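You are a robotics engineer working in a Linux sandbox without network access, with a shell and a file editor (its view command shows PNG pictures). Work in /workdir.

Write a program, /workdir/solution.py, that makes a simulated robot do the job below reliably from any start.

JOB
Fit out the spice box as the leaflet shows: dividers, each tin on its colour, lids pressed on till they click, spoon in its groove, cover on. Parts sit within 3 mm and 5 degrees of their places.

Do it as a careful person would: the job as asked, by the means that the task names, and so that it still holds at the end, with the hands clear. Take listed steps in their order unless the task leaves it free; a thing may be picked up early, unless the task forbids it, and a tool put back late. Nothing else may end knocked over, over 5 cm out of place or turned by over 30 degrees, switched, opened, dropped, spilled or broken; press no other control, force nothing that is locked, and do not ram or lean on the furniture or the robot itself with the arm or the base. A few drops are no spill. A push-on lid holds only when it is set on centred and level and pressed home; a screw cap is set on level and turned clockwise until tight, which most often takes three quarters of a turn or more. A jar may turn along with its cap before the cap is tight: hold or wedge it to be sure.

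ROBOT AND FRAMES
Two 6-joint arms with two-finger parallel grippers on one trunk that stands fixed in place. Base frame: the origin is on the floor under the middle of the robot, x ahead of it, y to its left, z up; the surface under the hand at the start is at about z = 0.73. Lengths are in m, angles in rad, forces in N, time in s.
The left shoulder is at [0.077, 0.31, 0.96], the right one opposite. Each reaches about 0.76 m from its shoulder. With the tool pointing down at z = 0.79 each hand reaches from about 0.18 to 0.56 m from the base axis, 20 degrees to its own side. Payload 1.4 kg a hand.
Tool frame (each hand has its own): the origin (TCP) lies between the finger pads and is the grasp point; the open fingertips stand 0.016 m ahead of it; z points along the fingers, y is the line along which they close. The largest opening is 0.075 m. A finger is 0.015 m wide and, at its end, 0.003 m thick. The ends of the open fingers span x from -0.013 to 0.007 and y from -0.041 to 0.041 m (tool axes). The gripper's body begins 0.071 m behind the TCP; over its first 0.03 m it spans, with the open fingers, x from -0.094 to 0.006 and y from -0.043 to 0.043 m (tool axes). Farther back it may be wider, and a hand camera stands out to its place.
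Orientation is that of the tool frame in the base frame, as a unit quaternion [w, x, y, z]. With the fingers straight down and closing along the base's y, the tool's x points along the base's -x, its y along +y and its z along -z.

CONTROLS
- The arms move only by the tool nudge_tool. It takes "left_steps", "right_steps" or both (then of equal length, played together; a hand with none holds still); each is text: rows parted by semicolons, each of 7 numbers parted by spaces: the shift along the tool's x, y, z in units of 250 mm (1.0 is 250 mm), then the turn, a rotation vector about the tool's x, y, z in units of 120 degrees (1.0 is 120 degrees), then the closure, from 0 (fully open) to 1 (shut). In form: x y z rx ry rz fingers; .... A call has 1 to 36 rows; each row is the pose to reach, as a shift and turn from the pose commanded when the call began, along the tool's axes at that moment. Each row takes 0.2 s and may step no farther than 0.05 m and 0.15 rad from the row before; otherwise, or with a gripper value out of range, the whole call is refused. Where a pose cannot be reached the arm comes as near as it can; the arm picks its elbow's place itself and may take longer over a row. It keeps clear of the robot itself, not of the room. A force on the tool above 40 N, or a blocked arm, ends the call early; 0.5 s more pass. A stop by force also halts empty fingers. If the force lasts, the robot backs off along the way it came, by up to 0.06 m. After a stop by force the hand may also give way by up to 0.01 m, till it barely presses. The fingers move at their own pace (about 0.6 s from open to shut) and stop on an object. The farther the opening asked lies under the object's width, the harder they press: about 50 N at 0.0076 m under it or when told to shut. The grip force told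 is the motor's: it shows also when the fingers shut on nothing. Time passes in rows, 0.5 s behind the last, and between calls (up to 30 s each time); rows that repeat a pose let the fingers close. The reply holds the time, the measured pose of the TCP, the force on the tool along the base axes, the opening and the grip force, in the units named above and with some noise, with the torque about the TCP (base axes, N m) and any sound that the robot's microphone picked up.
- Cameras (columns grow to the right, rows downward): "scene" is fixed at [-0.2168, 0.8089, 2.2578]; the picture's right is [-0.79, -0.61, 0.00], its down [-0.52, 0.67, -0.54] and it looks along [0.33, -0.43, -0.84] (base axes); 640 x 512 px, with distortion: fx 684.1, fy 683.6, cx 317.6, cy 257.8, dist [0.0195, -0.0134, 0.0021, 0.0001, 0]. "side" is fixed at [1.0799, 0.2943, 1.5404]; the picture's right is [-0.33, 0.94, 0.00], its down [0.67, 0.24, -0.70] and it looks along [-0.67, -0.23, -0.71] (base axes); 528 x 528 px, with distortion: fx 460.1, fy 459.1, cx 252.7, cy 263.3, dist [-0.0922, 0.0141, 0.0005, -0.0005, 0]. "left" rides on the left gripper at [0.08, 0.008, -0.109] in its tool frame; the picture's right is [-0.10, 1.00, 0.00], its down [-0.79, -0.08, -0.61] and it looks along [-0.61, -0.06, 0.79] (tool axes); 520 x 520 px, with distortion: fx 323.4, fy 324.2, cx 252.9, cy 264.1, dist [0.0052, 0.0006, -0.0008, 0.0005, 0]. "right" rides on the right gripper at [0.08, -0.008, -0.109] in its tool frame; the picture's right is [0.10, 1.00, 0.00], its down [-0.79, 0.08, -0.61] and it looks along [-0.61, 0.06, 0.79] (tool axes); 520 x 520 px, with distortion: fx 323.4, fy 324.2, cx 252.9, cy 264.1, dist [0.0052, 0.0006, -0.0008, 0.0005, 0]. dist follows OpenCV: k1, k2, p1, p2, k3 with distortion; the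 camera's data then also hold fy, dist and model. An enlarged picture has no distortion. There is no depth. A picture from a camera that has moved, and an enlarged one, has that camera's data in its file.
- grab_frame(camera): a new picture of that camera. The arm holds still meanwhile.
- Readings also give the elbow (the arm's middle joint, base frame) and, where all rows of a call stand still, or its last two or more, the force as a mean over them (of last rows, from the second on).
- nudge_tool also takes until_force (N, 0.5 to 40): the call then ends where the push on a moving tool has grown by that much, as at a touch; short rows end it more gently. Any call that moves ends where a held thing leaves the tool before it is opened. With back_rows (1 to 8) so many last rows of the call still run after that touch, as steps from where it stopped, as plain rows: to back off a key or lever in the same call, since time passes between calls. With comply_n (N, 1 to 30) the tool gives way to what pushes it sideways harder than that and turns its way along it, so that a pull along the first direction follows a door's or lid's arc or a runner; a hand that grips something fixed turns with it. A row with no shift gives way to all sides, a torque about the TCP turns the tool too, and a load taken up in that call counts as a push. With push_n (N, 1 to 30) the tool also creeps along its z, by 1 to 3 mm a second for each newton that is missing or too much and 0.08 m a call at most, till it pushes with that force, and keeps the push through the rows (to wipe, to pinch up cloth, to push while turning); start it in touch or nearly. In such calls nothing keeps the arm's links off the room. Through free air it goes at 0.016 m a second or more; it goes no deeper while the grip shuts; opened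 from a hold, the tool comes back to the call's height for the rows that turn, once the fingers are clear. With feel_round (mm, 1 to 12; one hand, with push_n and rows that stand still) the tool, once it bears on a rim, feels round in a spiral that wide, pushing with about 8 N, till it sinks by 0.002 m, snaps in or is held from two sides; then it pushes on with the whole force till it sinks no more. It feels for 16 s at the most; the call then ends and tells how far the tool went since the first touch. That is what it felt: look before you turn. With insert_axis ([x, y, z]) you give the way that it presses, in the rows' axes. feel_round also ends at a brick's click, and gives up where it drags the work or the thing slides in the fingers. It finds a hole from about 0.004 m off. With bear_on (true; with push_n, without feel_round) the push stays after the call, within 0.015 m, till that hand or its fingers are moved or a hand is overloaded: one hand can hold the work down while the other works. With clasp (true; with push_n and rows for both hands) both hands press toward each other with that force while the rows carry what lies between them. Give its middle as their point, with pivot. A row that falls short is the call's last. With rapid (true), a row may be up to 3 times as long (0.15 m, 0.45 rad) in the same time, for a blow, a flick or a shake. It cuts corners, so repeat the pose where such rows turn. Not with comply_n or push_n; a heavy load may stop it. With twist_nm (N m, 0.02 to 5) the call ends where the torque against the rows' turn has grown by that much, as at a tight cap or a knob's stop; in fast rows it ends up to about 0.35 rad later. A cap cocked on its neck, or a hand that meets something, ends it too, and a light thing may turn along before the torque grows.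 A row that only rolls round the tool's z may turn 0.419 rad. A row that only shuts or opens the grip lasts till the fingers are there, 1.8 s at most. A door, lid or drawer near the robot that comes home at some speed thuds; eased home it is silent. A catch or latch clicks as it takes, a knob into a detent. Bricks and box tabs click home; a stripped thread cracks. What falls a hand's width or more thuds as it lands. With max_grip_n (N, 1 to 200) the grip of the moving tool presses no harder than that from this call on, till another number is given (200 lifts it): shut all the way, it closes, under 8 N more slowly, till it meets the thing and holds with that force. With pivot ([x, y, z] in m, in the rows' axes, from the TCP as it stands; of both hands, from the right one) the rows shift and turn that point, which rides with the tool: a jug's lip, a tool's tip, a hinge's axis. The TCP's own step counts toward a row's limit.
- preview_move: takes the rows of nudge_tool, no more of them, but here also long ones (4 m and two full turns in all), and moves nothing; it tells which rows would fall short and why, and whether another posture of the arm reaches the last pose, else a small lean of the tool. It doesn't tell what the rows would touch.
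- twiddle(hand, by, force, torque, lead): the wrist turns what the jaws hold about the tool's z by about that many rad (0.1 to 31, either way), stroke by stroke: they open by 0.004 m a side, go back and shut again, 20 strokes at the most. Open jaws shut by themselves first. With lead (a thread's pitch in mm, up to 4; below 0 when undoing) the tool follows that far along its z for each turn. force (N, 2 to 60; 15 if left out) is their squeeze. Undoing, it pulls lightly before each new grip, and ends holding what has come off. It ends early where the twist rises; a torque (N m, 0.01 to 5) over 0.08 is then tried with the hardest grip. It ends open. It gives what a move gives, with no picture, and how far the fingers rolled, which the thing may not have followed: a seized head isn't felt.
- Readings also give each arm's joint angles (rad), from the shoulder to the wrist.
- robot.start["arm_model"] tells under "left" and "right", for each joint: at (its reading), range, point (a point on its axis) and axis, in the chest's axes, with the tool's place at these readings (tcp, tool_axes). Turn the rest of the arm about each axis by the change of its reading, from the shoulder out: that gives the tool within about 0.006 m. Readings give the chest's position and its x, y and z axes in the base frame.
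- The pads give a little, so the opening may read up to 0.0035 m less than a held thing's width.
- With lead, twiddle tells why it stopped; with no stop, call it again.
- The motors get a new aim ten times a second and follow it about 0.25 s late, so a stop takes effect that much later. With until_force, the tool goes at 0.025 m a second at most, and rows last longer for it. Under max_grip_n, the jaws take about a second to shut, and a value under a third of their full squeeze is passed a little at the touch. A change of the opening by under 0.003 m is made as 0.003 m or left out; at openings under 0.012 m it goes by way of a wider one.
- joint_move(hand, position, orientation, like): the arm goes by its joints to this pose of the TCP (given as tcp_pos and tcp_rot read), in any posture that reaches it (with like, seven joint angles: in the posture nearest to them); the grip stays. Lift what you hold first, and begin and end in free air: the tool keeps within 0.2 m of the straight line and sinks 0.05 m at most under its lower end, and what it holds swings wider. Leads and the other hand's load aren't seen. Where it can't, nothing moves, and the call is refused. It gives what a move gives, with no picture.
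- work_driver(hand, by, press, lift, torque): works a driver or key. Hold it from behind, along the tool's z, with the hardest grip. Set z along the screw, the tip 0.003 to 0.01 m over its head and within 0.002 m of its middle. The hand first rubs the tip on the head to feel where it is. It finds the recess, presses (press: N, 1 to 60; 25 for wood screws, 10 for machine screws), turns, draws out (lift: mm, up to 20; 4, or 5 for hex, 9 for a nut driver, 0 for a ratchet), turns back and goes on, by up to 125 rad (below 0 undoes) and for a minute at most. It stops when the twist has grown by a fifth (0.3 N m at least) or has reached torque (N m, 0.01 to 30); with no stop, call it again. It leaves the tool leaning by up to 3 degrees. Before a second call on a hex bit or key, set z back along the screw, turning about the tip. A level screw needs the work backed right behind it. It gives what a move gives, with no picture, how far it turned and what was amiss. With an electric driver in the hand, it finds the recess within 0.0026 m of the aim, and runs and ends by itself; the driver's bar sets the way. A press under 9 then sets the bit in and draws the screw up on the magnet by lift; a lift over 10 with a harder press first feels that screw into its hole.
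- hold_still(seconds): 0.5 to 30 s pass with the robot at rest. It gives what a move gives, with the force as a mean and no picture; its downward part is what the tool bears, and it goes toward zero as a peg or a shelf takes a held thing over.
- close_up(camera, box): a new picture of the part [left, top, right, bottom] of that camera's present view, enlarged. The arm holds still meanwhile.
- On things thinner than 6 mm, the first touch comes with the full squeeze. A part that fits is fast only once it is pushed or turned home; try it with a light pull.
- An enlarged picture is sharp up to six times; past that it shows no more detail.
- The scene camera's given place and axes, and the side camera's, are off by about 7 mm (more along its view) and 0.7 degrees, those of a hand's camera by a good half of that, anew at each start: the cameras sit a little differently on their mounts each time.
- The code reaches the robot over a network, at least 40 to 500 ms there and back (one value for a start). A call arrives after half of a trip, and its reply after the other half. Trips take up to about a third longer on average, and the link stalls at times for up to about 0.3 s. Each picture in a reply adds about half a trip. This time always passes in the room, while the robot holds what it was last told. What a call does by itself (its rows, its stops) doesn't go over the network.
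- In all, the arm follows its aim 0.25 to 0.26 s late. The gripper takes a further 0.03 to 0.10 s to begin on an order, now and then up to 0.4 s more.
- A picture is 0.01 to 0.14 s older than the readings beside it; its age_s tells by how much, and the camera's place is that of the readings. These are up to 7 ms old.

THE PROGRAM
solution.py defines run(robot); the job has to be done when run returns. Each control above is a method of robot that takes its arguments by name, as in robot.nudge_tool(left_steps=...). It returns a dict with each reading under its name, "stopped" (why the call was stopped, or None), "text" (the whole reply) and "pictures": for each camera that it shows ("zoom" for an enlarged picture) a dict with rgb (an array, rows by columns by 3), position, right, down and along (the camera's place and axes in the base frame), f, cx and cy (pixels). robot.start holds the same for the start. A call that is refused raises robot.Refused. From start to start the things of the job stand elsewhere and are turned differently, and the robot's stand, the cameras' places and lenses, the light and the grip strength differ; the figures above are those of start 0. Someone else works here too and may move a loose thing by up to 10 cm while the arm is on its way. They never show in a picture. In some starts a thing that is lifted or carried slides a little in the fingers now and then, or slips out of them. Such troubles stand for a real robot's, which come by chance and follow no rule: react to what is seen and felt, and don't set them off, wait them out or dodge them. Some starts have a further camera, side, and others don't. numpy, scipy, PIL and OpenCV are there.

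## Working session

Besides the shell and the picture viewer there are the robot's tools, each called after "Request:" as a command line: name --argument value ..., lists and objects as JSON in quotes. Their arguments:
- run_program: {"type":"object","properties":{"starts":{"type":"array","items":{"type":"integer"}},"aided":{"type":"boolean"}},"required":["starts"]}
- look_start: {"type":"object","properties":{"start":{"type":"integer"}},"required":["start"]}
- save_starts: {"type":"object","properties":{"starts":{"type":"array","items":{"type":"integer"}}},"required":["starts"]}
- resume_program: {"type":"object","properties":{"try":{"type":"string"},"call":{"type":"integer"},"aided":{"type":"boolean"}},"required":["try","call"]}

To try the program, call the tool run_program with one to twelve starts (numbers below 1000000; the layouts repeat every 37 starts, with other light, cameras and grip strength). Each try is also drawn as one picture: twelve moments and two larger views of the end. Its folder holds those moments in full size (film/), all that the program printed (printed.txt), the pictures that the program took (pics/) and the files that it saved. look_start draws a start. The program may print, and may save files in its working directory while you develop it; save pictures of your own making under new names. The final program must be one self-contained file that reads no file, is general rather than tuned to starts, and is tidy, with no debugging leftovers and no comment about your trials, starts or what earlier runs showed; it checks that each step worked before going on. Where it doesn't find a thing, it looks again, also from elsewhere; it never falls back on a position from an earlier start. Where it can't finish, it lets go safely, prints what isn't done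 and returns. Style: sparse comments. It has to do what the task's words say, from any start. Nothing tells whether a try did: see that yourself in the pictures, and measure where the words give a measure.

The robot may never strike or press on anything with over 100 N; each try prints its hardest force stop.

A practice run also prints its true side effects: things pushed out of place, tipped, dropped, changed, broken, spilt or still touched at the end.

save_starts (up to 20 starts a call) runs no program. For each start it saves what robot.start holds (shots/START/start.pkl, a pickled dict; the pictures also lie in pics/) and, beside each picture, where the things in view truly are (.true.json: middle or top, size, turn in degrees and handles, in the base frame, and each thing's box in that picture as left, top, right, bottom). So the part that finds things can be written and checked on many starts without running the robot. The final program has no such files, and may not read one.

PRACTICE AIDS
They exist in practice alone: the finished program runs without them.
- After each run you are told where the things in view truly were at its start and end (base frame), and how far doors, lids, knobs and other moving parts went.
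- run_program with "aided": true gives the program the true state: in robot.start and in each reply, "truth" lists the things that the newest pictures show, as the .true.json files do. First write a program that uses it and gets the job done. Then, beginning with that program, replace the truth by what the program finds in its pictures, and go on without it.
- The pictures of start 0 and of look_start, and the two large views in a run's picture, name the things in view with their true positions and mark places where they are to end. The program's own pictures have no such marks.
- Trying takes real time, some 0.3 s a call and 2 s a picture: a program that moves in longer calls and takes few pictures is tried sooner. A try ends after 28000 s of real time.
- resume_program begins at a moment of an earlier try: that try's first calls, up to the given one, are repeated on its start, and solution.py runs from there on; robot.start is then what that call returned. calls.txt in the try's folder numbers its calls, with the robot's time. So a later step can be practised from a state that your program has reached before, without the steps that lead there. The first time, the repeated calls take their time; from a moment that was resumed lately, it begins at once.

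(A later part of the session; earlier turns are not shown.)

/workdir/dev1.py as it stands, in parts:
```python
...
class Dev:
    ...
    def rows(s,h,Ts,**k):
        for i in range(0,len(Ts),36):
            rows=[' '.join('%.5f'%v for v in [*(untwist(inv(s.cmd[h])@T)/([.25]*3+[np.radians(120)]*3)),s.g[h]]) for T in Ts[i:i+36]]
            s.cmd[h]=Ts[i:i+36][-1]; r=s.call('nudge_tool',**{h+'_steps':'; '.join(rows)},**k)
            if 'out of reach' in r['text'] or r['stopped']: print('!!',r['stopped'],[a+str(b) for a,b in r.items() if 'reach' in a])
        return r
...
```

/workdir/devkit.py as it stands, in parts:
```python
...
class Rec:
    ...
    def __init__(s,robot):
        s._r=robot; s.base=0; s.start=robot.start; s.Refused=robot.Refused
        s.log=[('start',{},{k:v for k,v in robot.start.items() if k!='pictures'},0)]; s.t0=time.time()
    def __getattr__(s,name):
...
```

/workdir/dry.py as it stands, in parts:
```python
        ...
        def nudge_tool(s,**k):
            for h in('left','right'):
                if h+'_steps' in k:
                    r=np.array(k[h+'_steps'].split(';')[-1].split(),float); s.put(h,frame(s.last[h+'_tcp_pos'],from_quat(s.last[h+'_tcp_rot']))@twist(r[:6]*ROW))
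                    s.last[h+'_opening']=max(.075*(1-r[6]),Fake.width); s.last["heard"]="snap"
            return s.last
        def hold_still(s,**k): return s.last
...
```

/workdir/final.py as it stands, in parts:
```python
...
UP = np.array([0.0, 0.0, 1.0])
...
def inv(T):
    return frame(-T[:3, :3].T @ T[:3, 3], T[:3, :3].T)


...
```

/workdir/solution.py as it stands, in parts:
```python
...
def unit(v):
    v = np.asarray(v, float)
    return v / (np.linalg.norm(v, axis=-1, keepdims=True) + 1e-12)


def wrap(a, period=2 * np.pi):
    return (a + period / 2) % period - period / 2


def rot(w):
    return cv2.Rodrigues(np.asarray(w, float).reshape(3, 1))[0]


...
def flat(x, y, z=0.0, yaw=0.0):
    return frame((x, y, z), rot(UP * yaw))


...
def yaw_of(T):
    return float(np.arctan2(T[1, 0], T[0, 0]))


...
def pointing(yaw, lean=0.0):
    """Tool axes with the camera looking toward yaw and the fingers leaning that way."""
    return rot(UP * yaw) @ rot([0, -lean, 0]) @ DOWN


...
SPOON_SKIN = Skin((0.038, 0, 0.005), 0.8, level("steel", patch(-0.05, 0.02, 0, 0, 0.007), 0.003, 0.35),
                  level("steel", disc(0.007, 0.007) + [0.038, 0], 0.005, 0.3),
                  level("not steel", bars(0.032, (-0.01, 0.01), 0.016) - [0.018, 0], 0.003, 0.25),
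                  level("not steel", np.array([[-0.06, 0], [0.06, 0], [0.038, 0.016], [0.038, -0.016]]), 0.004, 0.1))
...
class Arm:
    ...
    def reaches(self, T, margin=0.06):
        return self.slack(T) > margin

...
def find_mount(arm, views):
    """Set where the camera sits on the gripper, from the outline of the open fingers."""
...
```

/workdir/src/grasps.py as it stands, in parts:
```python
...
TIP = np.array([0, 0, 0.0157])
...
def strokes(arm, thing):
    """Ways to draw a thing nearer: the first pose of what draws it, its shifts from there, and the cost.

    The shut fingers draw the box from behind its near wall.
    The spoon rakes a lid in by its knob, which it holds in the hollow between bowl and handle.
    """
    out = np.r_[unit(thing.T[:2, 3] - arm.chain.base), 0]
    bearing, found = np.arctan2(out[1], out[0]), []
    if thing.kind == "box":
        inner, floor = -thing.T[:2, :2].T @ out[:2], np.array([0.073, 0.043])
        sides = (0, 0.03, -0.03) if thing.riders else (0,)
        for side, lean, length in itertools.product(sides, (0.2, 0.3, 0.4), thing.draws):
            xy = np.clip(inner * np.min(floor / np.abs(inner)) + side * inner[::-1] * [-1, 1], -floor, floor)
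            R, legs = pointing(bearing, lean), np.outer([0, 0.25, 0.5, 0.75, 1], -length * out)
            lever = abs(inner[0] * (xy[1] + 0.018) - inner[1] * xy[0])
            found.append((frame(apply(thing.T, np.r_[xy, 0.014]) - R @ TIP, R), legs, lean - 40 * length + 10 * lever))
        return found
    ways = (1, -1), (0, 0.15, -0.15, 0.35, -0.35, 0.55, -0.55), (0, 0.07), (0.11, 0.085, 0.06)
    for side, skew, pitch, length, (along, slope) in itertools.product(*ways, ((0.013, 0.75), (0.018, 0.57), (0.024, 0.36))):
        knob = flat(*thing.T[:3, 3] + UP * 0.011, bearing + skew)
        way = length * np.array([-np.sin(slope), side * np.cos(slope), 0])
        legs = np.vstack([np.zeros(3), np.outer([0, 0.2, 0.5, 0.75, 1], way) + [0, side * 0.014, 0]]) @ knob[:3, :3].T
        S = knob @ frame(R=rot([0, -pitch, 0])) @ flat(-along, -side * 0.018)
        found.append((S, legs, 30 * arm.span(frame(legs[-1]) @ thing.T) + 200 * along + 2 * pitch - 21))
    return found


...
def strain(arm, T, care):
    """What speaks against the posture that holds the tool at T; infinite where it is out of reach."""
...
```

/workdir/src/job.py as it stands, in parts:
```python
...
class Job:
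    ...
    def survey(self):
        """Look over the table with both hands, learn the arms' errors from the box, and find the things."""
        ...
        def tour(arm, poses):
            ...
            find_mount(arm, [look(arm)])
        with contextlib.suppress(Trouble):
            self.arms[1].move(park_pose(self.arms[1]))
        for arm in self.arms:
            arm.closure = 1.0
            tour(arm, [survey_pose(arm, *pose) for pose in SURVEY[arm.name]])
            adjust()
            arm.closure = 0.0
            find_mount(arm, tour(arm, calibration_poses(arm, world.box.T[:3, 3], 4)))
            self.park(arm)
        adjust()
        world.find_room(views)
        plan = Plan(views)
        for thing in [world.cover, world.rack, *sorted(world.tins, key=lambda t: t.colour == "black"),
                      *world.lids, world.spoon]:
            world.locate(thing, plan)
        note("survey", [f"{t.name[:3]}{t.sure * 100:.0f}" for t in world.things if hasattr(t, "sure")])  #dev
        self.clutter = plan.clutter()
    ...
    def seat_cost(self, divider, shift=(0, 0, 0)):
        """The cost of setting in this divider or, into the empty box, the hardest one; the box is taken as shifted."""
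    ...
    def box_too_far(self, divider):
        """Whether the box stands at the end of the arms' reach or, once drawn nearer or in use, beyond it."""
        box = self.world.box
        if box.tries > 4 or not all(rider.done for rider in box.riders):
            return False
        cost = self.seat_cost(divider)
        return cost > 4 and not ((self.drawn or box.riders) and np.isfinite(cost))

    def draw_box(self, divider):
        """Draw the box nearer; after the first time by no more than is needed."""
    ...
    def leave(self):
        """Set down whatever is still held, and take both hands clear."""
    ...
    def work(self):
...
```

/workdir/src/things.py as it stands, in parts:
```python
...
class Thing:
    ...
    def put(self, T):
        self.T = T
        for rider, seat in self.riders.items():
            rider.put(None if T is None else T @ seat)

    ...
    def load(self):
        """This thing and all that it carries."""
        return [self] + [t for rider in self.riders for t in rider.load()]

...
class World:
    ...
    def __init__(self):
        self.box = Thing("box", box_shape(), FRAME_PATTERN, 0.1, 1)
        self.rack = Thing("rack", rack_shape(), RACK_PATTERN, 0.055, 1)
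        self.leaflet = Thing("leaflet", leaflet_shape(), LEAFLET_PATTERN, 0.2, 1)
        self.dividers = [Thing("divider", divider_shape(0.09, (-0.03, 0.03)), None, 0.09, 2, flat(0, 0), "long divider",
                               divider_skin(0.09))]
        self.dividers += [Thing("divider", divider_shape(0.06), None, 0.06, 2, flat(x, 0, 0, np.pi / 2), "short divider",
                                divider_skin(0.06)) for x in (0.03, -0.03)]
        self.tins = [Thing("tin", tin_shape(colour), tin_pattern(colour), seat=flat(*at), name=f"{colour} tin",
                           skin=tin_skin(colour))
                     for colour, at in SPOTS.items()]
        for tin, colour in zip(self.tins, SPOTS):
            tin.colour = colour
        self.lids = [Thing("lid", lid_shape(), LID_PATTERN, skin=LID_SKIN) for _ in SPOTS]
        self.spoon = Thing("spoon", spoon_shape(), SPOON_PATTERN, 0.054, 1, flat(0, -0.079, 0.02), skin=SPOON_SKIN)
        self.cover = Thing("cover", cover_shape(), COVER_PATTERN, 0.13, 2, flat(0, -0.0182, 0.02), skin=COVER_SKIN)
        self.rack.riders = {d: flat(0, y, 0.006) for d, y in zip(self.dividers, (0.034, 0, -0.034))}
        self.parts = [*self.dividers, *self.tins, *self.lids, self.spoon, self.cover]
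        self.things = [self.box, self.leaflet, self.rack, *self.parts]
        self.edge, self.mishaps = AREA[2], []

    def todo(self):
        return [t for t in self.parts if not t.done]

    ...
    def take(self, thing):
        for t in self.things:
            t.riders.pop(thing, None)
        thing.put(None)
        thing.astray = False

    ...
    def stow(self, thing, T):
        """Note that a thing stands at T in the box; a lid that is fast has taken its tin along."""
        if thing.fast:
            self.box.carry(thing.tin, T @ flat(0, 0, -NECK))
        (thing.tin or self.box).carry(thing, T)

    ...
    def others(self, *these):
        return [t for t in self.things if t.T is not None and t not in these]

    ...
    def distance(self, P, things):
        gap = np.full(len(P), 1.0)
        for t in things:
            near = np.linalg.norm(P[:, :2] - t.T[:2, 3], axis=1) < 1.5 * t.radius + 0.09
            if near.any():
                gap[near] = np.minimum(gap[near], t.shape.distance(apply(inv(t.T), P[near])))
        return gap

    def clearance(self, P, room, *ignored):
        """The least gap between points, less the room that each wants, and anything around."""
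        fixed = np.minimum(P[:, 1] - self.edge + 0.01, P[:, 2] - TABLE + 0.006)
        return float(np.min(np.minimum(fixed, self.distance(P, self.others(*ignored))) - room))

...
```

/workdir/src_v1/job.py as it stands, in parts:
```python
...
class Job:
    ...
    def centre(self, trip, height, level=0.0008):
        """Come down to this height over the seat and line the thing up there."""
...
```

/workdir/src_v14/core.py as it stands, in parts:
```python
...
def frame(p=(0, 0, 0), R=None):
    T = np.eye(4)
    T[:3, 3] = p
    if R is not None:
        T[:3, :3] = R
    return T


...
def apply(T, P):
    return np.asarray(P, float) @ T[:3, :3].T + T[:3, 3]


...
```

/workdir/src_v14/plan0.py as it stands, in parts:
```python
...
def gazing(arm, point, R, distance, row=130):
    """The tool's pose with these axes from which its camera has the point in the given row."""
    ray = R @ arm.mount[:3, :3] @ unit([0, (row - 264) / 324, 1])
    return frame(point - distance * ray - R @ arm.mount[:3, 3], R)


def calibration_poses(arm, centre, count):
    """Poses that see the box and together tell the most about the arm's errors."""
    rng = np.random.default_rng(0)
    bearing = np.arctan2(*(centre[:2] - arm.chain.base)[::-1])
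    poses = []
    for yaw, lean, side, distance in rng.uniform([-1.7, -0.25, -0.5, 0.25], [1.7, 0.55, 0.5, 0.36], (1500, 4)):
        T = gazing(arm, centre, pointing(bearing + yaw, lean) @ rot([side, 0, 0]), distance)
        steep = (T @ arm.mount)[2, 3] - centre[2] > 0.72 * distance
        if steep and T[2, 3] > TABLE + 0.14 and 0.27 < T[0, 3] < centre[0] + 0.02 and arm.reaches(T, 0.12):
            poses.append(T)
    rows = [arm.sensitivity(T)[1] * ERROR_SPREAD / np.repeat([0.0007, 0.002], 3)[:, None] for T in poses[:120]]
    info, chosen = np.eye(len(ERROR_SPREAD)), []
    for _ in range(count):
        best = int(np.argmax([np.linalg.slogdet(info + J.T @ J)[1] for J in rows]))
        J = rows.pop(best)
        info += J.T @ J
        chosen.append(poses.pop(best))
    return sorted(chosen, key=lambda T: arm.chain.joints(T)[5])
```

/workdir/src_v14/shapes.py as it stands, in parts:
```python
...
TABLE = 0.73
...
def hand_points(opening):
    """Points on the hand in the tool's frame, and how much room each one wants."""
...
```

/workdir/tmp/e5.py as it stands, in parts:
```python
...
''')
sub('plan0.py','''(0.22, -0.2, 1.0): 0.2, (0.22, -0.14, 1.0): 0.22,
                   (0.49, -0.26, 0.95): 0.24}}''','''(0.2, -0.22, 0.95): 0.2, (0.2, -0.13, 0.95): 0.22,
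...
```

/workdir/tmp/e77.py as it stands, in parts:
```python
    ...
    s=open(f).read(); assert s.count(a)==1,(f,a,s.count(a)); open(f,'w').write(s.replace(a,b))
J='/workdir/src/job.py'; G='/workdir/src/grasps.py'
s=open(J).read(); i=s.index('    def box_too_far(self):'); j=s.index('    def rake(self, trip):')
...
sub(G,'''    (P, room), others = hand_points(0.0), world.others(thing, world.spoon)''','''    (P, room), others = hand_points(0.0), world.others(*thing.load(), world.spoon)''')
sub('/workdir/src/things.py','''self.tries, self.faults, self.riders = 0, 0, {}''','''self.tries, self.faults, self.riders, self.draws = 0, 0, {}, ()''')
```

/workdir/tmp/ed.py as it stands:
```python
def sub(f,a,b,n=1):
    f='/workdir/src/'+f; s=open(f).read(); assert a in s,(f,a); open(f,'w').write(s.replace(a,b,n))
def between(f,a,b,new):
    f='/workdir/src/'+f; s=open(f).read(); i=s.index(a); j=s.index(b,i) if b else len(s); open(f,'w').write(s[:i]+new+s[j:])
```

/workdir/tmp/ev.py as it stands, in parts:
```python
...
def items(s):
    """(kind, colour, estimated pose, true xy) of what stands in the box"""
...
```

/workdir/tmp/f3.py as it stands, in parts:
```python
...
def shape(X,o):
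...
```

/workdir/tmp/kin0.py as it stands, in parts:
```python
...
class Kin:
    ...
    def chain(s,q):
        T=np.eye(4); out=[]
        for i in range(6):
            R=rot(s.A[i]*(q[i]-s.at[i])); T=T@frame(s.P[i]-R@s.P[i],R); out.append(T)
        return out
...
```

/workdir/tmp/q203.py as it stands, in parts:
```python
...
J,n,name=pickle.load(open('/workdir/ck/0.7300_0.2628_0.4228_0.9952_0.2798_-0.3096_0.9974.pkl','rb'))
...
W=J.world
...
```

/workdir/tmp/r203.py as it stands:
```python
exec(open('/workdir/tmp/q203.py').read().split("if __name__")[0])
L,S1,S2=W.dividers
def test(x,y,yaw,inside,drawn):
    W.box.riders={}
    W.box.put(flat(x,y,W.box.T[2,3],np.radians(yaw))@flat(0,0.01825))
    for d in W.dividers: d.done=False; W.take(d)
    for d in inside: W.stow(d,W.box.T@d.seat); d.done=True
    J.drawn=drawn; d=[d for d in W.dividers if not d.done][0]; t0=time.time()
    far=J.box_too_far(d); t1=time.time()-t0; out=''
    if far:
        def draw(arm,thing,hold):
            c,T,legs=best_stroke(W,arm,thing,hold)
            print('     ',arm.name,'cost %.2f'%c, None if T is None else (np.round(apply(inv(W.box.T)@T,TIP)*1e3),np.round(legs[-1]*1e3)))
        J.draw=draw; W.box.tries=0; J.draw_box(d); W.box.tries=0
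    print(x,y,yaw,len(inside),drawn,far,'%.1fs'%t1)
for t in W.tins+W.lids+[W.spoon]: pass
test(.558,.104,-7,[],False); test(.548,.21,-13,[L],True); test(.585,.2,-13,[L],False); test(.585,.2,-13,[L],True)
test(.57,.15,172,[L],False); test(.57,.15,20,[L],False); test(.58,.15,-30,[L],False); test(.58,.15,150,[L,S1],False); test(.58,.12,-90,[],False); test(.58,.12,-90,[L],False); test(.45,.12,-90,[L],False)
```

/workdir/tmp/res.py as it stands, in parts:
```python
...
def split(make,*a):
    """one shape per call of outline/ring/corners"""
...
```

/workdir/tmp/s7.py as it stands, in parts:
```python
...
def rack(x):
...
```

```bash
cd /workdir && cat > tmp/s203.py <<'EOF'
exec(open('/workdir/tmp/r203.py').read().split("test(.558")[0])
test(.548,.21,-13,[L],True)
arm=J.arms[0]; thing=W.box
P,room=hand_points(0.0); others=W.others(*thing.load(),W.spoon)
outline = apply(thing.T, thing.shape.rows[::3, 0]) * [1, 1, 0] + UP * (TABLE + 0.002)
for S,legs,c in strokes(arm,thing):
    print(np.round(apply(inv(W.box.T)@S,TIP)*1e3),'%.2f'%c,strain(arm,S,.1),[round(W.clearance(apply(frame(w)@S,P),room,thing,W.spoon)*1e3,1) for w in (legs[-1],legs[0])],[(t.name,round(W.distance(outline+legs[-1],[t]).min()*1e3)) for t in others if W.distance(outline+legs[-1],[t]).min()<.02])
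EOF
./py tmp/s203.py
```

```text
[614.5 415.4 730.6] [411.  366.5 730.2] [744. 180. 730.]
      left cost inf None
0.548 0.21 -13 1 True True 0.1s
[-73.  -6.  14.] -0.82 0.00013637715826226893 [2.2, -1.0] [('rack', -2)]
[-73.  -6.  14.] -0.72 4.674039042515759e-06 [3.5, -0.7] [('rack', -2)]
[-73.  -6.  14.] -0.62 8.853197651188231e-07 [5.0, -0.6] [('rack', -2)]
[-71. -36.  14.] -0.88 0.0003444537560056191 [28.9, 27.9] [('rack', -2)]
[-71. -36.  14.] -0.78 0.00021230916073755132 [28.4, 28.3] [('rack', -2)]
[-71. -36.  14.] -0.68 0.00021526324886581634 [27.9, 27.9] [('rack', -2)]
[-73.  24.  14.] -0.52 0.0004481670577956448 [16.0, 15.8] [('rack', -2)]
[-73.  24.  14.] -0.42 0.00027190390984303836 [16.2, 15.4] [('rack', -2)]
[-73.  24.  14.] -0.32 0.00026701793298785763 [16.4, 14.9] [('rack', -2)]
```

```bash
cd /workdir && cat > tmp/e78.py <<'EOF'
import sys; sys.path.insert(0,'/workdir/tmp')
from ed import *
between('grasps.py','''        inner, floor = -thing''','''    ways = (1, -1)''','''        floor, sides = np.array([0.073, 0.043]), (0, 0.03, -0.03) if thing.riders else (0,)
        for skew, side, lean, length in itertools.product((0, 0.35, -0.35), sides, (0.2, 0.3, 0.4), thing.draws):
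            way, R = -rot(UP * skew) @ out, pointing(bearing + skew, lean)
            inner = thing.T[:2, :2].T @ way[:2]
            x, y = np.clip(inner * np.min(floor / np.abs(inner)) + side * inner[::-1] * [-1, 1], -floor, floor)
            lever = abs(inner[0] * (y + 0.018) - inner[1] * x)
            found.append((frame(apply(thing.T, [x, y, 0.014]) - R @ TIP, R), np.outer(np.linspace(0, length, 5), way),
                          lean - 40 * length + 10 * lever + 3 * abs(skew)))
        return found
''')
sub('things.py','flat(0, -0.079, 0.02), skin=SPOON_SKIN)','flat(0.0005, -0.079, 0.02), skin=SPOON_SKIN)')
EOF
./py tmp/e78.py && ./py tmp/r203.py && cat > tmp/redraw.py <<'EOF'
import sys; sys.path.insert(0,'/workdir')
from devkit import *
from job import *
@harness
def run(R):
    R.nudge_tool(left_steps="0 0 0 0 0 0 0;0 0 0 0 0 0 0",right_steps="0 0 0 0 0 0 0;0 0 0 0 0 0 0")
    r=R.hold_still(seconds=1); R.start=dict(r)
    J=Job(R); J.start0={k:v for k,v in R.start.items() if k not in('pictures','truth')}; J.survey(); W=J.world
    L=W.dividers[0]
    print('box',W.box.T[:3,3]*1e3,'rack',W.rack.T[:3,3]*1e3,np.degrees(yaw_of(W.rack.T)))
    W.take(L); W.stow(L,W.box.T@L.seat); L.done=True; J.drawn=True
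    W.rack.put(flat(.404,.363,TABLE,np.radians(-82))) if np.linalg.norm(W.rack.T[:2,3]-[.404,.363])>.015 or abs(wrap(yaw_of(W.rack.T)-np.radians(-82)))>.3 else None
    print('cost',J.seat_cost(W.dividers[1]))
    if not J.box_too_far(W.dividers[1]): print('forced'); J.draw_box(W.dividers[1])
    class Stop(Exception): pass
    def after(s,t):
        if W.tins[0].done: raise Stop
    Job.after=after
    try: J.work()
    except (Trouble,Stop) as t: print('STOPPED',t)
    J.leave()
    print('left:',[t.name for t in J.world.todo()])
EOF
cp tmp/redraw.py solution.py
```

```text
[614.5 415.4 730.6] [411.  366.5 730.2] [744. 180. 730.]
      left cost -1.62 (array([-73.,  16.,  14.]), array([-47.,  17.,   0.]))
0.558 0.104 -7 0 False True 0.8s
      left cost 0.43 (array([-60., -43.,  14.]), array([-29.,  -6.,   0.]))
0.548 0.21 -13 1 True True 0.1s
      left cost -1.50 (array([-71., -35.,  14.]), array([-49.,   8.,   0.]))
0.585 0.2 -13 1 False True 0.1s
      left cost -1.50 (array([-71., -35.,  14.]), array([-49.,   8.,   0.]))
0.585 0.2 -13 1 True True 0.1s
0.57 0.15 172 1 False False 0.4s
0.57 0.15 20 1 False False 0.2s
      left cost -1.73 (array([-65., -43.,  14.]), array([-48.,  12.,   0.]))
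0.58 0.15 -30 1 False True 0.1s
      left cost -1.55 (array([73., 16., 14.]), array([-48.,  15.,   0.]))
0.58 0.15 150 2 False True 0.1s
      left cost -1.62 (array([-14., -43.,  14.]), array([-47.,  16.,   0.]))
0.58 0.12 -90 0 False True 0.3s
0.58 0.12 -90 1 False False 0.1s
0.45 0.12 -90 1 False False 0.3s
```

Request:
resume_program --try "076_start203" --call 205 --aided false

```text
start 203: the program ran to its end; ended at 528 s after 2 calls; force stops 0; side effects: none; picture: runs/077_start203/film.png
truly, at the start (base frame, m): spice box middle [0.558, 0.104, 0.749], turned -7.0 degrees; long divider middle [0.437, 0.368, 0.749], turned -82.0 degrees; short divider middle [0.403, 0.363, 0.749], turned -82.0 degrees; short divider middle [0.37, 0.358, 0.749], turned -82.0 degrees; cardamom tin middle [0.482, -0.186, 0.751], turned -145.0 degrees; ginger tin middle [0.349, -0.06, 0.751], turned -154.0 degrees; cinnamon tin middle [0.35, -0.367, 0.751], turned -166.0 degrees; cloves tin middle [0.754, -0.285, 0.751], turned -26.0 degrees; pepper tin middle [0.387, -0.197, 0.751], turned 170.0 degrees; fennel tin middle [0.428, -0.282, 0.751], turned 25.0 degrees; steel spice spoon middle [0.379, 0.191, 0.733], turned 57.0 degrees; spice box cover middle [0.606, 0.411, 0.768], turned 1.0 degrees; tin lid middle [0.564, -0.055, 0.742], turned 166.0 degrees; tin lid middle [0.646, -0.284, 0.742], turned 75.0 degrees; tin lid middle [0.564, -0.354, 0.742], turned 16.0 degrees; tin lid middle [0.469, -0.042, 0.742], turned 161.0 degrees
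truly, at the end (base frame, m): spice box middle [0.548, 0.21, 0.749], turned -13.0 degrees; long divider middle [0.551, 0.228, 0.753], turned 167.0 degrees; short divider middle [0.404, 0.363, 0.749], turned -82.0 degrees; short divider middle [0.37, 0.358, 0.749], turned -82.0 degrees; cardamom tin middle [0.482, -0.186, 0.751], turned -145.0 degrees; ginger tin middle [0.349, -0.06, 0.751], turned -154.0 degrees; cinnamon tin middle [0.35, -0.367, 0.751], turned -166.0 degrees; cloves tin middle [0.754, -0.285, 0.751], turned -26.0 degrees; pepper tin middle [0.387, -0.197, 0.751], turned 170.0 degrees; fennel tin middle [0.428, -0.282, 0.751], turned 25.0 degrees; steel spice spoon middle [0.379, 0.191, 0.733], turned 57.0 degrees; spice box cover middle [0.606, 0.411, 0.768], turned 1.0 degrees; tin lid middle [0.564, -0.055, 0.742], turned 166.0 degrees; tin lid middle [0.646, -0.284, 0.742], turned 75.0 degrees; tin lid middle [0.564, -0.354, 0.742], turned 16.0 degrees; tin lid middle [0.469, -0.042, 0.742], turned 161.0 degrees
  File "/workdir/src/arm.py", line 56, in __init__
    self.chain = Chain(link.last, name)
                 ~~~~~^^^^^^^^^^^^^^^^^
  File "/workdir/src/kin.py", line 19, in __init__
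    m = start["arm_model"][name]
        ~~~~~^^^^^^^^^^^^^
KeyError: 'arm_model'
```

```bash
cd /workdir && sed -n 12,35p src/kin.py && python3 - <<'EOF'
s=open('/workdir/tmp/redraw.py').read()
s=s.replace("R.start=dict(r)","R.start=dict(r,arm_model=R.start.get('arm_model') or pickle.load(open('/workdir/ck/0.7300_0.2628_0.4228_0.9952_0.2798_-0.3096_0.9974.pkl','rb'))[0].start0['arm_model'])")
open('/workdir/tmp/redraw.py','w').write(s)
EOF
cp tmp/redraw.py solution.py
```

```text
    return rot(UP * yaw) @ rot([0, -lean, 0]) @ DOWN


class Chain:
    """One arm's kinematics as its motors know them."""

    def __init__(self, start, name):
        m = start["arm_model"][name]
        chest = np.round(start["chest position"], 3)
        self.at = np.array(m["at"])[JOINTS]
        self.range = np.array(m["range"])[JOINTS]
        self.point = np.array(m["point"])[JOINTS] + chest
        self.axis = unit(np.array(m["axis"])[JOINTS])
        self.tip = frame(np.array(m["tcp"]) + chest, orthonormal(np.array(m["tool_axes"]).T))
        links = self.links(STRETCHED)
        self.point = np.array([apply(T, p) for T, p in zip(links, self.point)])
        self.axis = np.round([T[:3, :3] @ a for T, a in zip(links, self.axis)])
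        tip = links[-1] @ self.tip
        self.tip, self.at = frame(tip[:3, 3], np.round(tip[:3, :3])), STRETCHED
        self.base = self.point[0, :2].copy()
        self.wrist = apply(inv(self.tip), [self.point[4, 0], self.point[5, 1], self.point[5, 2]])

    def links(self, q):
        T, out = np.eye(4), []
```

Request:
resume_program --try "076_start203" --call 205 --aided false

```text
start 203: the program ran to its end; ended at 579 s after 34 calls; force stops 0; side effects: none; picture: runs/078_start203/film.png
truly, at the start (base frame, m): spice box middle [0.558, 0.104, 0.749], turned -7.0 degrees; long divider middle [0.437, 0.368, 0.749], turned -82.0 degrees; short divider middle [0.403, 0.363, 0.749], turned -82.0 degrees; short divider middle [0.37, 0.358, 0.749], turned -82.0 degrees; cardamom tin middle [0.482, -0.186, 0.751], turned -145.0 degrees; ginger tin middle [0.349, -0.06, 0.751], turned -154.0 degrees; cinnamon tin middle [0.35, -0.367, 0.751], turned -166.0 degrees; cloves tin middle [0.754, -0.285, 0.751], turned -26.0 degrees; pepper tin middle [0.387, -0.197, 0.751], turned 170.0 degrees; fennel tin middle [0.428, -0.282, 0.751], turned 25.0 degrees; steel spice spoon middle [0.379, 0.191, 0.733], turned 57.0 degrees; spice box cover middle [0.606, 0.411, 0.768], turned 1.0 degrees; tin lid middle [0.564, -0.055, 0.742], turned 166.0 degrees; tin lid middle [0.646, -0.284, 0.742], turned 75.0 degrees; tin lid middle [0.564, -0.354, 0.742], turned 16.0 degrees; tin lid middle [0.469, -0.042, 0.742], turned 161.0 degrees
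truly, at the end (base frame, m): spice box middle [0.548, 0.21, 0.749], turned -13.0 degrees; long divider middle [0.551, 0.228, 0.753], turned 167.0 degrees; short divider middle [0.404, 0.363, 0.749], turned -82.0 degrees; short divider middle [0.37, 0.358, 0.749], turned -82.0 degrees; cardamom tin middle [0.482, -0.186, 0.751], turned -145.0 degrees; ginger tin middle [0.349, -0.06, 0.751], turned -154.0 degrees; cinnamon tin middle [0.35, -0.367, 0.751], turned -166.0 degrees; cloves tin middle [0.754, -0.285, 0.751], turned -26.0 degrees; pepper tin middle [0.387, -0.197, 0.751], turned 170.0 degrees; fennel tin middle [0.428, -0.282, 0.751], turned 25.0 degrees; steel spice spoon middle [0.379, 0.191, 0.733], turned 57.0 degrees; spice box cover middle [0.606, 0.411, 0.768], turned 1.0 degrees; tin lid middle [0.564, -0.055, 0.742], turned 166.0 degrees; tin lid middle [0.646, -0.284, 0.742], turned 75.0 degrees; tin lid middle [0.564, -0.354, 0.742], turned 16.0 degrees; tin lid middle [0.469, -0.042, 0.742], turned 161.0 degrees
    return _wrapfunc(a, 'argmax', axis=axis, out=out, **kwds)
    return _wrapit(obj, method, *args, **kwds)
    result = getattr(arr, method)(*args, **kwds)
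ValueError: attempt to get argmax of an empty sequence
```

```bash
cd /workdir && cat src/calib.py src/main.py; grep -n "def find_mount" -A28 src/*.py | head -60
```

```text
from arm import *  #dev
from find import *  #dev

BOX = box_shape()
LEVEL = [0, 1, 5]


def find_mount(arm, views):
    """Set where the camera sits on the gripper, from the outline of the open fingers."""
    for view in views:
        view.T, view.blocked[:] = MOUNT[arm.name], 0
        view.blocked[355:] = 1
    fit = Fit(views, finger_shape(views[0].opening), np.eye(4), [0.004] * 3 + [0.004] * 3,
              search=[0.013, 0.009, 0.013, 0, 0, 0])
    if fit.support > 0.5:
        arm.mount = inv(fit.T) @ MOUNT[arm.name]
    for view in views:
        arm.place(view)
    return fit.support


def sight_box(view, area=AREA):
    """The empty box in one view of an arm whose errors may still be unknown."""
    score, x, y, yaw = Plan([view], area, 0.006).seek(BOX_PATTERN, np.arange(60) * np.pi / 30)[0]
    if score < 0.4:
        return None
    fit = Fit([view], BOX, flat(x, y, TABLE + FLOOR, yaw), [0.02] * 3 + [0.05] * 3,
              reach=(0.012, 0.008, 0.005, 0.003, 0.002, 0.0015))
    return fit if fit.support > 0.6 and fit.count > 120 else None


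def calibrate(arms, sightings, box):
    """Fit the arms' errors and the box's place so that all sightings agree; returns the box and their misses."""
    n = len(ERROR_SPREAD)
    prior = np.r_[np.tile(ERROR_SPREAD, len(arms)) ** -2, 0, 0, 0]
    noise = np.diag(np.repeat([0.0008, 0.0021], 3) ** 2)
    for _ in range(4):
        H = np.diag(prior)
        pull = -prior * np.concatenate([arm.errors - ERROR_MEAN for arm in arms] + [np.zeros(3)])
        misses = []
        for view, seen, info in sightings:
            arm, told = view.arm, view.told @ inv(MOUNT[view.arm.name])
            tool = arm.true(told)
            miss = untwist(inv(box) @ tool @ arm.mount @ seen)
            S = arm.sensitivity(told)[1]
            S[:3] += np.cross(S[3:].T, box[:3, 3] - tool[:3, 3]).T
            J = np.hstack([np.kron(np.eye(2), box[:3, :3].T) @ S * (a is arm) for a in arms] + [-np.eye(6)[:, LEVEL]])
            W = np.linalg.inv(np.linalg.inv(info) + noise)
            W /= max(1, miss @ W @ miss / 25) ** 0.5
            H += J.T @ W @ J
            pull -= J.T @ W @ miss
            misses.append(miss)
        step = np.linalg.solve(H, pull)
        for i, arm in enumerate(arms):
            arm.errors += step[i * n:(i + 1) * n]
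        box = box @ flat(step[-3], step[-2], 0, step[-1])
    return box, np.array(misses)
from job import *  #dev


def run(robot):
    job = Job(robot)
    try:
        job.survey()
        job.work()
    except Exception as trouble:
        print(f"Stopped: {trouble}.")
    finally:
        job.leave()
    left = [thing.name for thing in job.world.todo()]
    print("Not done: " + ", ".join(left) + "." if left else "The spice box is fitted out and covered.")
src/calib.py:8:def find_mount(arm, views):
src/calib.py-9-    """Set where the camera sits on the gripper, from the outline of the open fingers."""
src/calib.py-10-    for view in views:
src/calib.py-11-        view.T, view.blocked[:] = MOUNT[arm.name], 0
src/calib.py-12-        view.blocked[355:] = 1
src/calib.py-13-    fit = Fit(views, finger_shape(views[0].opening), np.eye(4), [0.004] * 3 + [0.004] * 3,
src/calib.py-14-              search=[0.013, 0.009, 0.013, 0, 0, 0])
src/calib.py-15-    if fit.support > 0.5:
src/calib.py-16-        arm.mount = inv(fit.T) @ MOUNT[arm.name]
src/calib.py-17-    for view in views:
src/calib.py-18-        arm.place(view)
src/calib.py-19-    return fit.support
src/calib.py-20-
src/calib.py-21-
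src/calib.py-22-def sight_box(view, area=AREA):
src/calib.py-23-    """The empty box in one view of an arm whose errors may still be unknown."""
src/calib.py-24-    score, x, y, yaw = Plan([view], area, 0.006).seek(BOX_PATTERN, np.arange(60) * np.pi / 30)[0]
src/calib.py-25-    if score < 0.4:
src/calib.py-26-        return None
src/calib.py-27-    fit = Fit([view], BOX, flat(x, y, TABLE + FLOOR, yaw), [0.02] * 3 + [0.05] * 3,
src/calib.py-28-              reach=(0.012, 0.008, 0.005, 0.003, 0.002, 0.0015))
src/calib.py-29-    return fit if fit.support > 0.6 and fit.count > 120 else None
src/calib.py-30-
src/calib.py-31-
src/calib.py-32-def calibrate(arms, sightings, box):
src/calib.py-33-    """Fit the arms' errors and the box's place so that all sightings agree; returns the box and their misses."""
src/calib.py-34-    n = len(ERROR_SPREAD)
src/calib.py-35-    prior = np.r_[np.tile(ERROR_SPREAD, len(arms)) ** -2, 0, 0, 0]
src/calib.py-36-    noise = np.diag(np.repeat([0.0008, 0.0021], 3) ** 2)
```

```bash
cd /workdir && cat > tmp/e79.py <<'EOF'
import sys; sys.path.insert(0,'/workdir/tmp')
from ed import *
between('plan0.py','''    bearing = np.arctan2(*(centre[:2] - arm.chain.base)[::-1])
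    poses = []''','''    rows = [arm.sens''','''    out = np.r_[unit(centre[:2] - arm.chain.base), 0]
    bearing, poses = np.arctan2(out[1], out[0]), []
    for point in centre - np.outer([0, 0.04, 0.08, 0.12, 0.16], out):
        for yaw, lean, side, distance in rng.uniform([-1.7, -0.25, -0.5, 0.25], [1.7, 0.55, 0.5, 0.36], (1500, 4)):
            T = gazing(arm, point, pointing(bearing + yaw, lean) @ rot([side, 0, 0]), distance)
            steep = (T @ arm.mount)[2, 3] - point[2] > 0.72 * distance
            if steep and T[2, 3] > TABLE + 0.14 and 0.27 < T[0, 3] < centre[0] + 0.02 and arm.reaches(T, 0.12):
                poses.append(T)
        if len(poses) >= count:
            break
''')
sub('plan0.py','for _ in range(count):','for _ in range(min(count, len(rows))):')
sub('job.py','''            find_mount(arm, tour(arm, calibration_poses(arm, world.box.T[:3, 3], 4)))
''','''            seen = tour(arm, calibration_poses(arm, world.box.T[:3, 3], 4))
            if seen:
                find_mount(arm, seen)
''')
EOF
./py tmp/e79.py && cat > tmp/c203.py <<'EOF'
exec(open('/workdir/tmp/q203.py').read().split("if __name__")[0])
for c in [(.551,.228),(.6,.25),(.532,.176),(.42,.2),(.35,.25),(.3,.1),(.62,0.)]:
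    t0=time.time(); print(c,[len(calibration_poses(a,np.r_[c,TABLE+.008],4)) for a in J.arms],'%.1f'%(time.time()-t0))
EOF
./py tmp/c203.py; cp tmp/redraw.py solution.py
```

```text
[614.5 415.4 730.6] [411.  366.5 730.2] [744. 180. 730.]
(0.551, 0.228) [4, 4] 0.8
(0.6, 0.25) [4, 4] 1.1
(0.532, 0.176) [4, 4] 0.6
(0.42, 0.2) [4, 4] 0.6
(0.35, 0.25) [4, 4] 0.6
(0.3, 0.1) [4, 4] 0.5
(0.62, 0.0) [4, 4] 0.6
```

Request:
resume_program --try "076_start203" --call 205 --aided false

```text
start 203: the program ran to its end; ended at 908 s after 192 calls; force stops 0; side effects: none; picture: runs/079_start203/film.png
truly, at the start (base frame, m): spice box middle [0.558, 0.104, 0.749], turned -7.0 degrees; long divider middle [0.437, 0.368, 0.749], turned -82.0 degrees; short divider middle [0.403, 0.363, 0.749], turned -82.0 degrees; short divider middle [0.37, 0.358, 0.749], turned -82.0 degrees; cardamom tin middle [0.482, -0.186, 0.751], turned -145.0 degrees; ginger tin middle [0.349, -0.06, 0.751], turned -154.0 degrees; cinnamon tin middle [0.35, -0.367, 0.751], turned -166.0 degrees; cloves tin middle [0.754, -0.285, 0.751], turned -26.0 degrees; pepper tin middle [0.387, -0.197, 0.751], turned 170.0 degrees; fennel tin middle [0.428, -0.282, 0.751], turned 25.0 degrees; steel spice spoon middle [0.379, 0.191, 0.733], turned 57.0 degrees; spice box cover middle [0.606, 0.411, 0.768], turned 1.0 degrees; tin lid middle [0.564, -0.055, 0.742], turned 166.0 degrees; tin lid middle [0.646, -0.284, 0.742], turned 75.0 degrees; tin lid middle [0.564, -0.354, 0.742], turned 16.0 degrees; tin lid middle [0.469, -0.042, 0.742], turned 161.0 degrees
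truly, at the end (base frame, m): spice box middle [0.534, 0.208, 0.749], turned -12.0 degrees; long divider middle [0.538, 0.226, 0.753], turned 169.0 degrees; short divider middle [0.568, 0.22, 0.753], turned -102.0 degrees; short divider middle [0.508, 0.231, 0.753], turned 78.0 degrees; cardamom tin middle [0.482, -0.186, 0.751], turned -145.0 degrees; ginger tin middle [0.349, -0.06, 0.751], turned -154.0 degrees; cinnamon tin middle [0.603, 0.242, 0.761], turned -88.0 degrees; cloves tin middle [0.754, -0.285, 0.751], turned -26.0 degrees; pepper tin middle [0.387, -0.197, 0.751], turned 170.0 degrees; fennel tin middle [0.428, -0.282, 0.751], turned 25.0 degrees; steel spice spoon middle [0.379, 0.191, 0.733], turned 57.0 degrees; spice box cover middle [0.606, 0.411, 0.768], turned 1.0 degrees; tin lid middle [0.564, -0.055, 0.742], turned 166.0 degrees; tin lid middle [0.646, -0.284, 0.742], turned 75.0 degrees; tin lid middle [0.564, -0.354, 0.742], turned 16.0 degrees; tin lid middle [0.469, -0.042, 0.742], turned 161.0 degrees
box [559.5 231.3 740. ] rack [409.9 366.4 729.8] -81.84806439307688
cost inf
STOPPED 
left: ['yellow tin', 'green tin', 'blue tin', 'black tin', 'purple tin', 'lid', 'lid', 'lid', 'lid', 'lid', 'lid', 'spoon', 'cover']
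```

```bash
cd /workdir && ./py build.py && cp final.py solution.py && cp final.py tmp/final_v7.py && ./py -m py_compile solution.py && wc -l solution.py && diff tmp/final_v6.py solution.py; grep -nE "#dev|devkit|open\(|pickle|truth" solution.py; head -20 runs/079_start203/notes.txt | cut -c1-200; free -m
```

```text
2776 lines; longest 129
2776 solution.py
1028c1028
<         self.tries, self.faults, self.riders = 0, 0, {}
---
>         self.tries, self.faults, self.riders, self.draws = 0, 0, {}, ()
1081c1081
<         self.spoon = Thing("spoon", spoon_shape(), SPOON_PATTERN, 0.054, 1, flat(0, -0.079, 0.02), skin=SPOON_SKIN)
---
>         self.spoon = Thing("spoon", spoon_shape(), SPOON_PATTERN, 0.054, 1, flat(0.0005, -0.079, 0.02), skin=SPOON_SKIN)
1678,1684c1678,1687
<     bearing = np.arctan2(*(centre[:2] - arm.chain.base)[::-1])
<     poses = []
<     for yaw, lean, side, distance in rng.uniform([-1.7, -0.25, -0.5, 0.25], [1.7, 0.55, 0.5, 0.36], (1500, 4)):
<         T = gazing(arm, centre, pointing(bearing + yaw, lean) @ rot([side, 0, 0]), distance)
<         steep = (T @ arm.mount)[2, 3] - centre[2] > 0.72 * distance
<         if steep and T[2, 3] > TABLE + 0.14 and 0.27 < T[0, 3] < centre[0] + 0.02 and arm.reaches(T, 0.12):
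<             poses.append(T)
---
>     out = np.r_[unit(centre[:2] - arm.chain.base), 0]
>     bearing, poses = np.arctan2(out[1], out[0]), []
>     for point in centre - np.outer([0, 0.04, 0.08, 0.12, 0.16], out):
>         for yaw, lean, side, distance in rng.uniform([-1.7, -0.25, -0.5, 0.25], [1.7, 0.55, 0.5, 0.36], (1500, 4)):
>             T = gazing(arm, point, pointing(bearing + yaw, lean) @ rot([side, 0, 0]), distance)
>             steep = (T @ arm.mount)[2, 3] - point[2] > 0.72 * distance
>             if steep and T[2, 3] > TABLE + 0.14 and 0.27 < T[0, 3] < centre[0] + 0.02 and arm.reaches(T, 0.12):
>                 poses.append(T)
>         if len(poses) >= count:
>             break
1687c1690
<     for _ in range(count):
---
>     for _ in range(min(count, len(rows))):
1763,1767c1766,1773
<         inner = -thing.T[:2, :2].T @ out[:2]
<         point = apply(thing.T, np.r_[inner * np.min([0.073, 0.043] / np.abs(inner)), 0.014])
<         for lean, length in itertools.product((0.2, 0.3, 0.4), (0.05, 0.035)):
<             R = pointing(bearing, lean)
<             found.append((frame(point - R @ TIP, R), np.outer([0, 0.25, 0.5, 0.75, 1], -length * out), lean - 40 * length))
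---
>         floor, sides = np.array([0.073, 0.043]), (0, 0.03, -0.03) if thing.riders else (0,)
>         for skew, side, lean, length in itertools.product((0, 0.35, -0.35), sides, (0.2, 0.3, 0.4), thing.draws):
>             way, R = -rot(UP * skew) @ out, pointing(bearing + skew, lean)
>             inner = thing.T[:2, :2].T @ way[:2]
>             x, y = np.clip(inner * np.min(floor / np.abs(inner)) + side * inner[::-1] * [-1, 1], -floor, floor)
>             lever = abs(inner[0] * (y + 0.018) - inner[1] * x)
>             found.append((frame(apply(thing.T, [x, y, 0.014]) - R @ TIP, R), np.outer(np.linspace(0, length, 5), way),
>                           lean - 40 * length + 10 * lever + 3 * abs(skew)))
1781c1787
<     (P, room), others = hand_points(0.0), world.others(thing, world.spoon)
---
>     (P, room), others = hand_points(0.0), world.others(*thing.load(), world.spoon)
1975c1981,1983
<             find_mount(arm, tour(arm, calibration_poses(arm, world.box.T[:3, 3], 4)))
---
>             seen = tour(arm, calibration_poses(arm, world.box.T[:3, 3], 4))
>             if seen:
>                 find_mount(arm, seen)
2281,2284c2289,2301
<     def box_too_far(self):
<         """Whether the empty box stands at the end of the arms' reach or, once drawn nearer, still beyond it."""
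<         world, box = self.world, self.world.box
<         if box.riders or box.tries > 3:
---
>     def seat_cost(self, divider, shift=(0, 0, 0)):
>         """The cost of setting in this divider or, into the empty box, the hardest one; the box is taken as shifted."""
>         box, T = self.world.box, self.world.box.T
>         dividers = [divider] if box.riders or divider.astray else self.world.dividers
>         box.put(frame(shift) @ T)
>         places = [self.efforts(d, box.T @ d.seat, True) for d in dividers]
>         box.put(T)
>         return max(self.cheapest(d, p, p).cost for d, p in zip(dividers, places))
> 
>     def box_too_far(self, divider):
>         """Whether the box stands at the end of the arms' reach or, once drawn nearer or in use, beyond it."""
>         box = self.world.box
>         if box.tries > 4 or not all(rider.done for rider in box.riders):
2286,2288c2303,2304
<         places = [self.efforts(d, box.T @ d.seat, True) for d in world.dividers]
<         cost = max(self.cheapest(d, p, p).cost for d, p in zip(world.dividers, places))
<         return cost > 4 and not (self.drawn and np.isfinite(cost))
---
>         cost = self.seat_cost(divider)
>         return cost > 4 and not ((self.drawn or box.riders) and np.isfinite(cost))
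2290c2306,2307
<     def draw_box(self):
---
>     def draw_box(self, divider):
>         """Draw the box nearer; after the first time by no more than is needed."""
2291a2309,2311
>         arm = self.nearest_arm(box.T[:3, 3])
>         little = np.r_[0.012 * unit(arm.chain.base - box.T[:2, 3]), 0]
>         box.draws = (0.03,) if self.drawn and np.isfinite(self.seat_cost(divider, little)) else (0.05, 0.035)
2293c2313
<         self.draw(self.nearest_arm(box.T[:3, 3]), box, np.eye(4))
---
>         self.draw(arm, box, np.eye(4))
2674,2675c2694,2695
<         if thing is world.dividers[0] and self.box_too_far():
<             return self.draw_box()
---
>         if thing.kind == "divider" and self.box_too_far(thing):
>             return self.draw_box(thing)
survey ['rac36', 'red57', 'yel64', 'gre63', 'blu64', 'bla59', 'pur50', 'lid92', 'lid88', 'lid87', 'lid87', 'lid85', 'lid84', 'spo86', 'cov49']
 draw box left cost 0.58 r 0.504 [-29.3  -6.4   0. ]
 seen 0.78/524 0.8 1.4 0.1 0.1 -0.1 0.2 z 10.1 c 45
   miss [ 1.6 -2.6  1. ] [-0.2, 0.2, 2.1]
   miss [ 2.5 -1.7  4.4] [7.1, -0.5, -2.5]
   miss [ 0.6 -0.2  1.6] [5.5, -1.6, -2.3]
   miss [-4.4 -0.8  0.1] [6.6, 0.2, -1.4]
   miss [-9.6 -0.8 -1.1] [7.4, 1.3, -1.0]
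   miss [-6.9  0.2 -1.5] [8.0, -0.2, -0.7]
   miss [-5.5  0.3 -1.7] [8.3, 0.2, -0.6]
   miss [-4.6  0.3 -1.6] [8.8, 0.1, 0.4]
 find box 0 2 0.58 0.58 False c 60
 draw box left cost 0.58 r 0.499 [-29.3  -6.3   0. ]
 seen 0.79/526 1.1 -1.3 0.1 0.0 -0.0 -0.1 z 10.1 c 62
   miss [ 1.6 -2.3  1. ] [-0.7, 0.2, 2.4]
   miss [ 2.3 -2.   4.4] [6.6, -1.2, -2.5]
   miss [ 0.5 -0.6  1.6] [5.5, -0.9, -2.7]
   miss [-4.6 -1.   0.1] [8.4, 0.2, -3.7]
   miss [-9.  -0.3 -1.4] [8.6, 0.3, -1.9]
   miss [-8.1 -0.6 -1.4] [8.9, -0.3, -1.1]
               total        used        free      shared  buff/cache   available
Mem:            3984         420        3489          13         329        3564
Swap:              0           0           0
```

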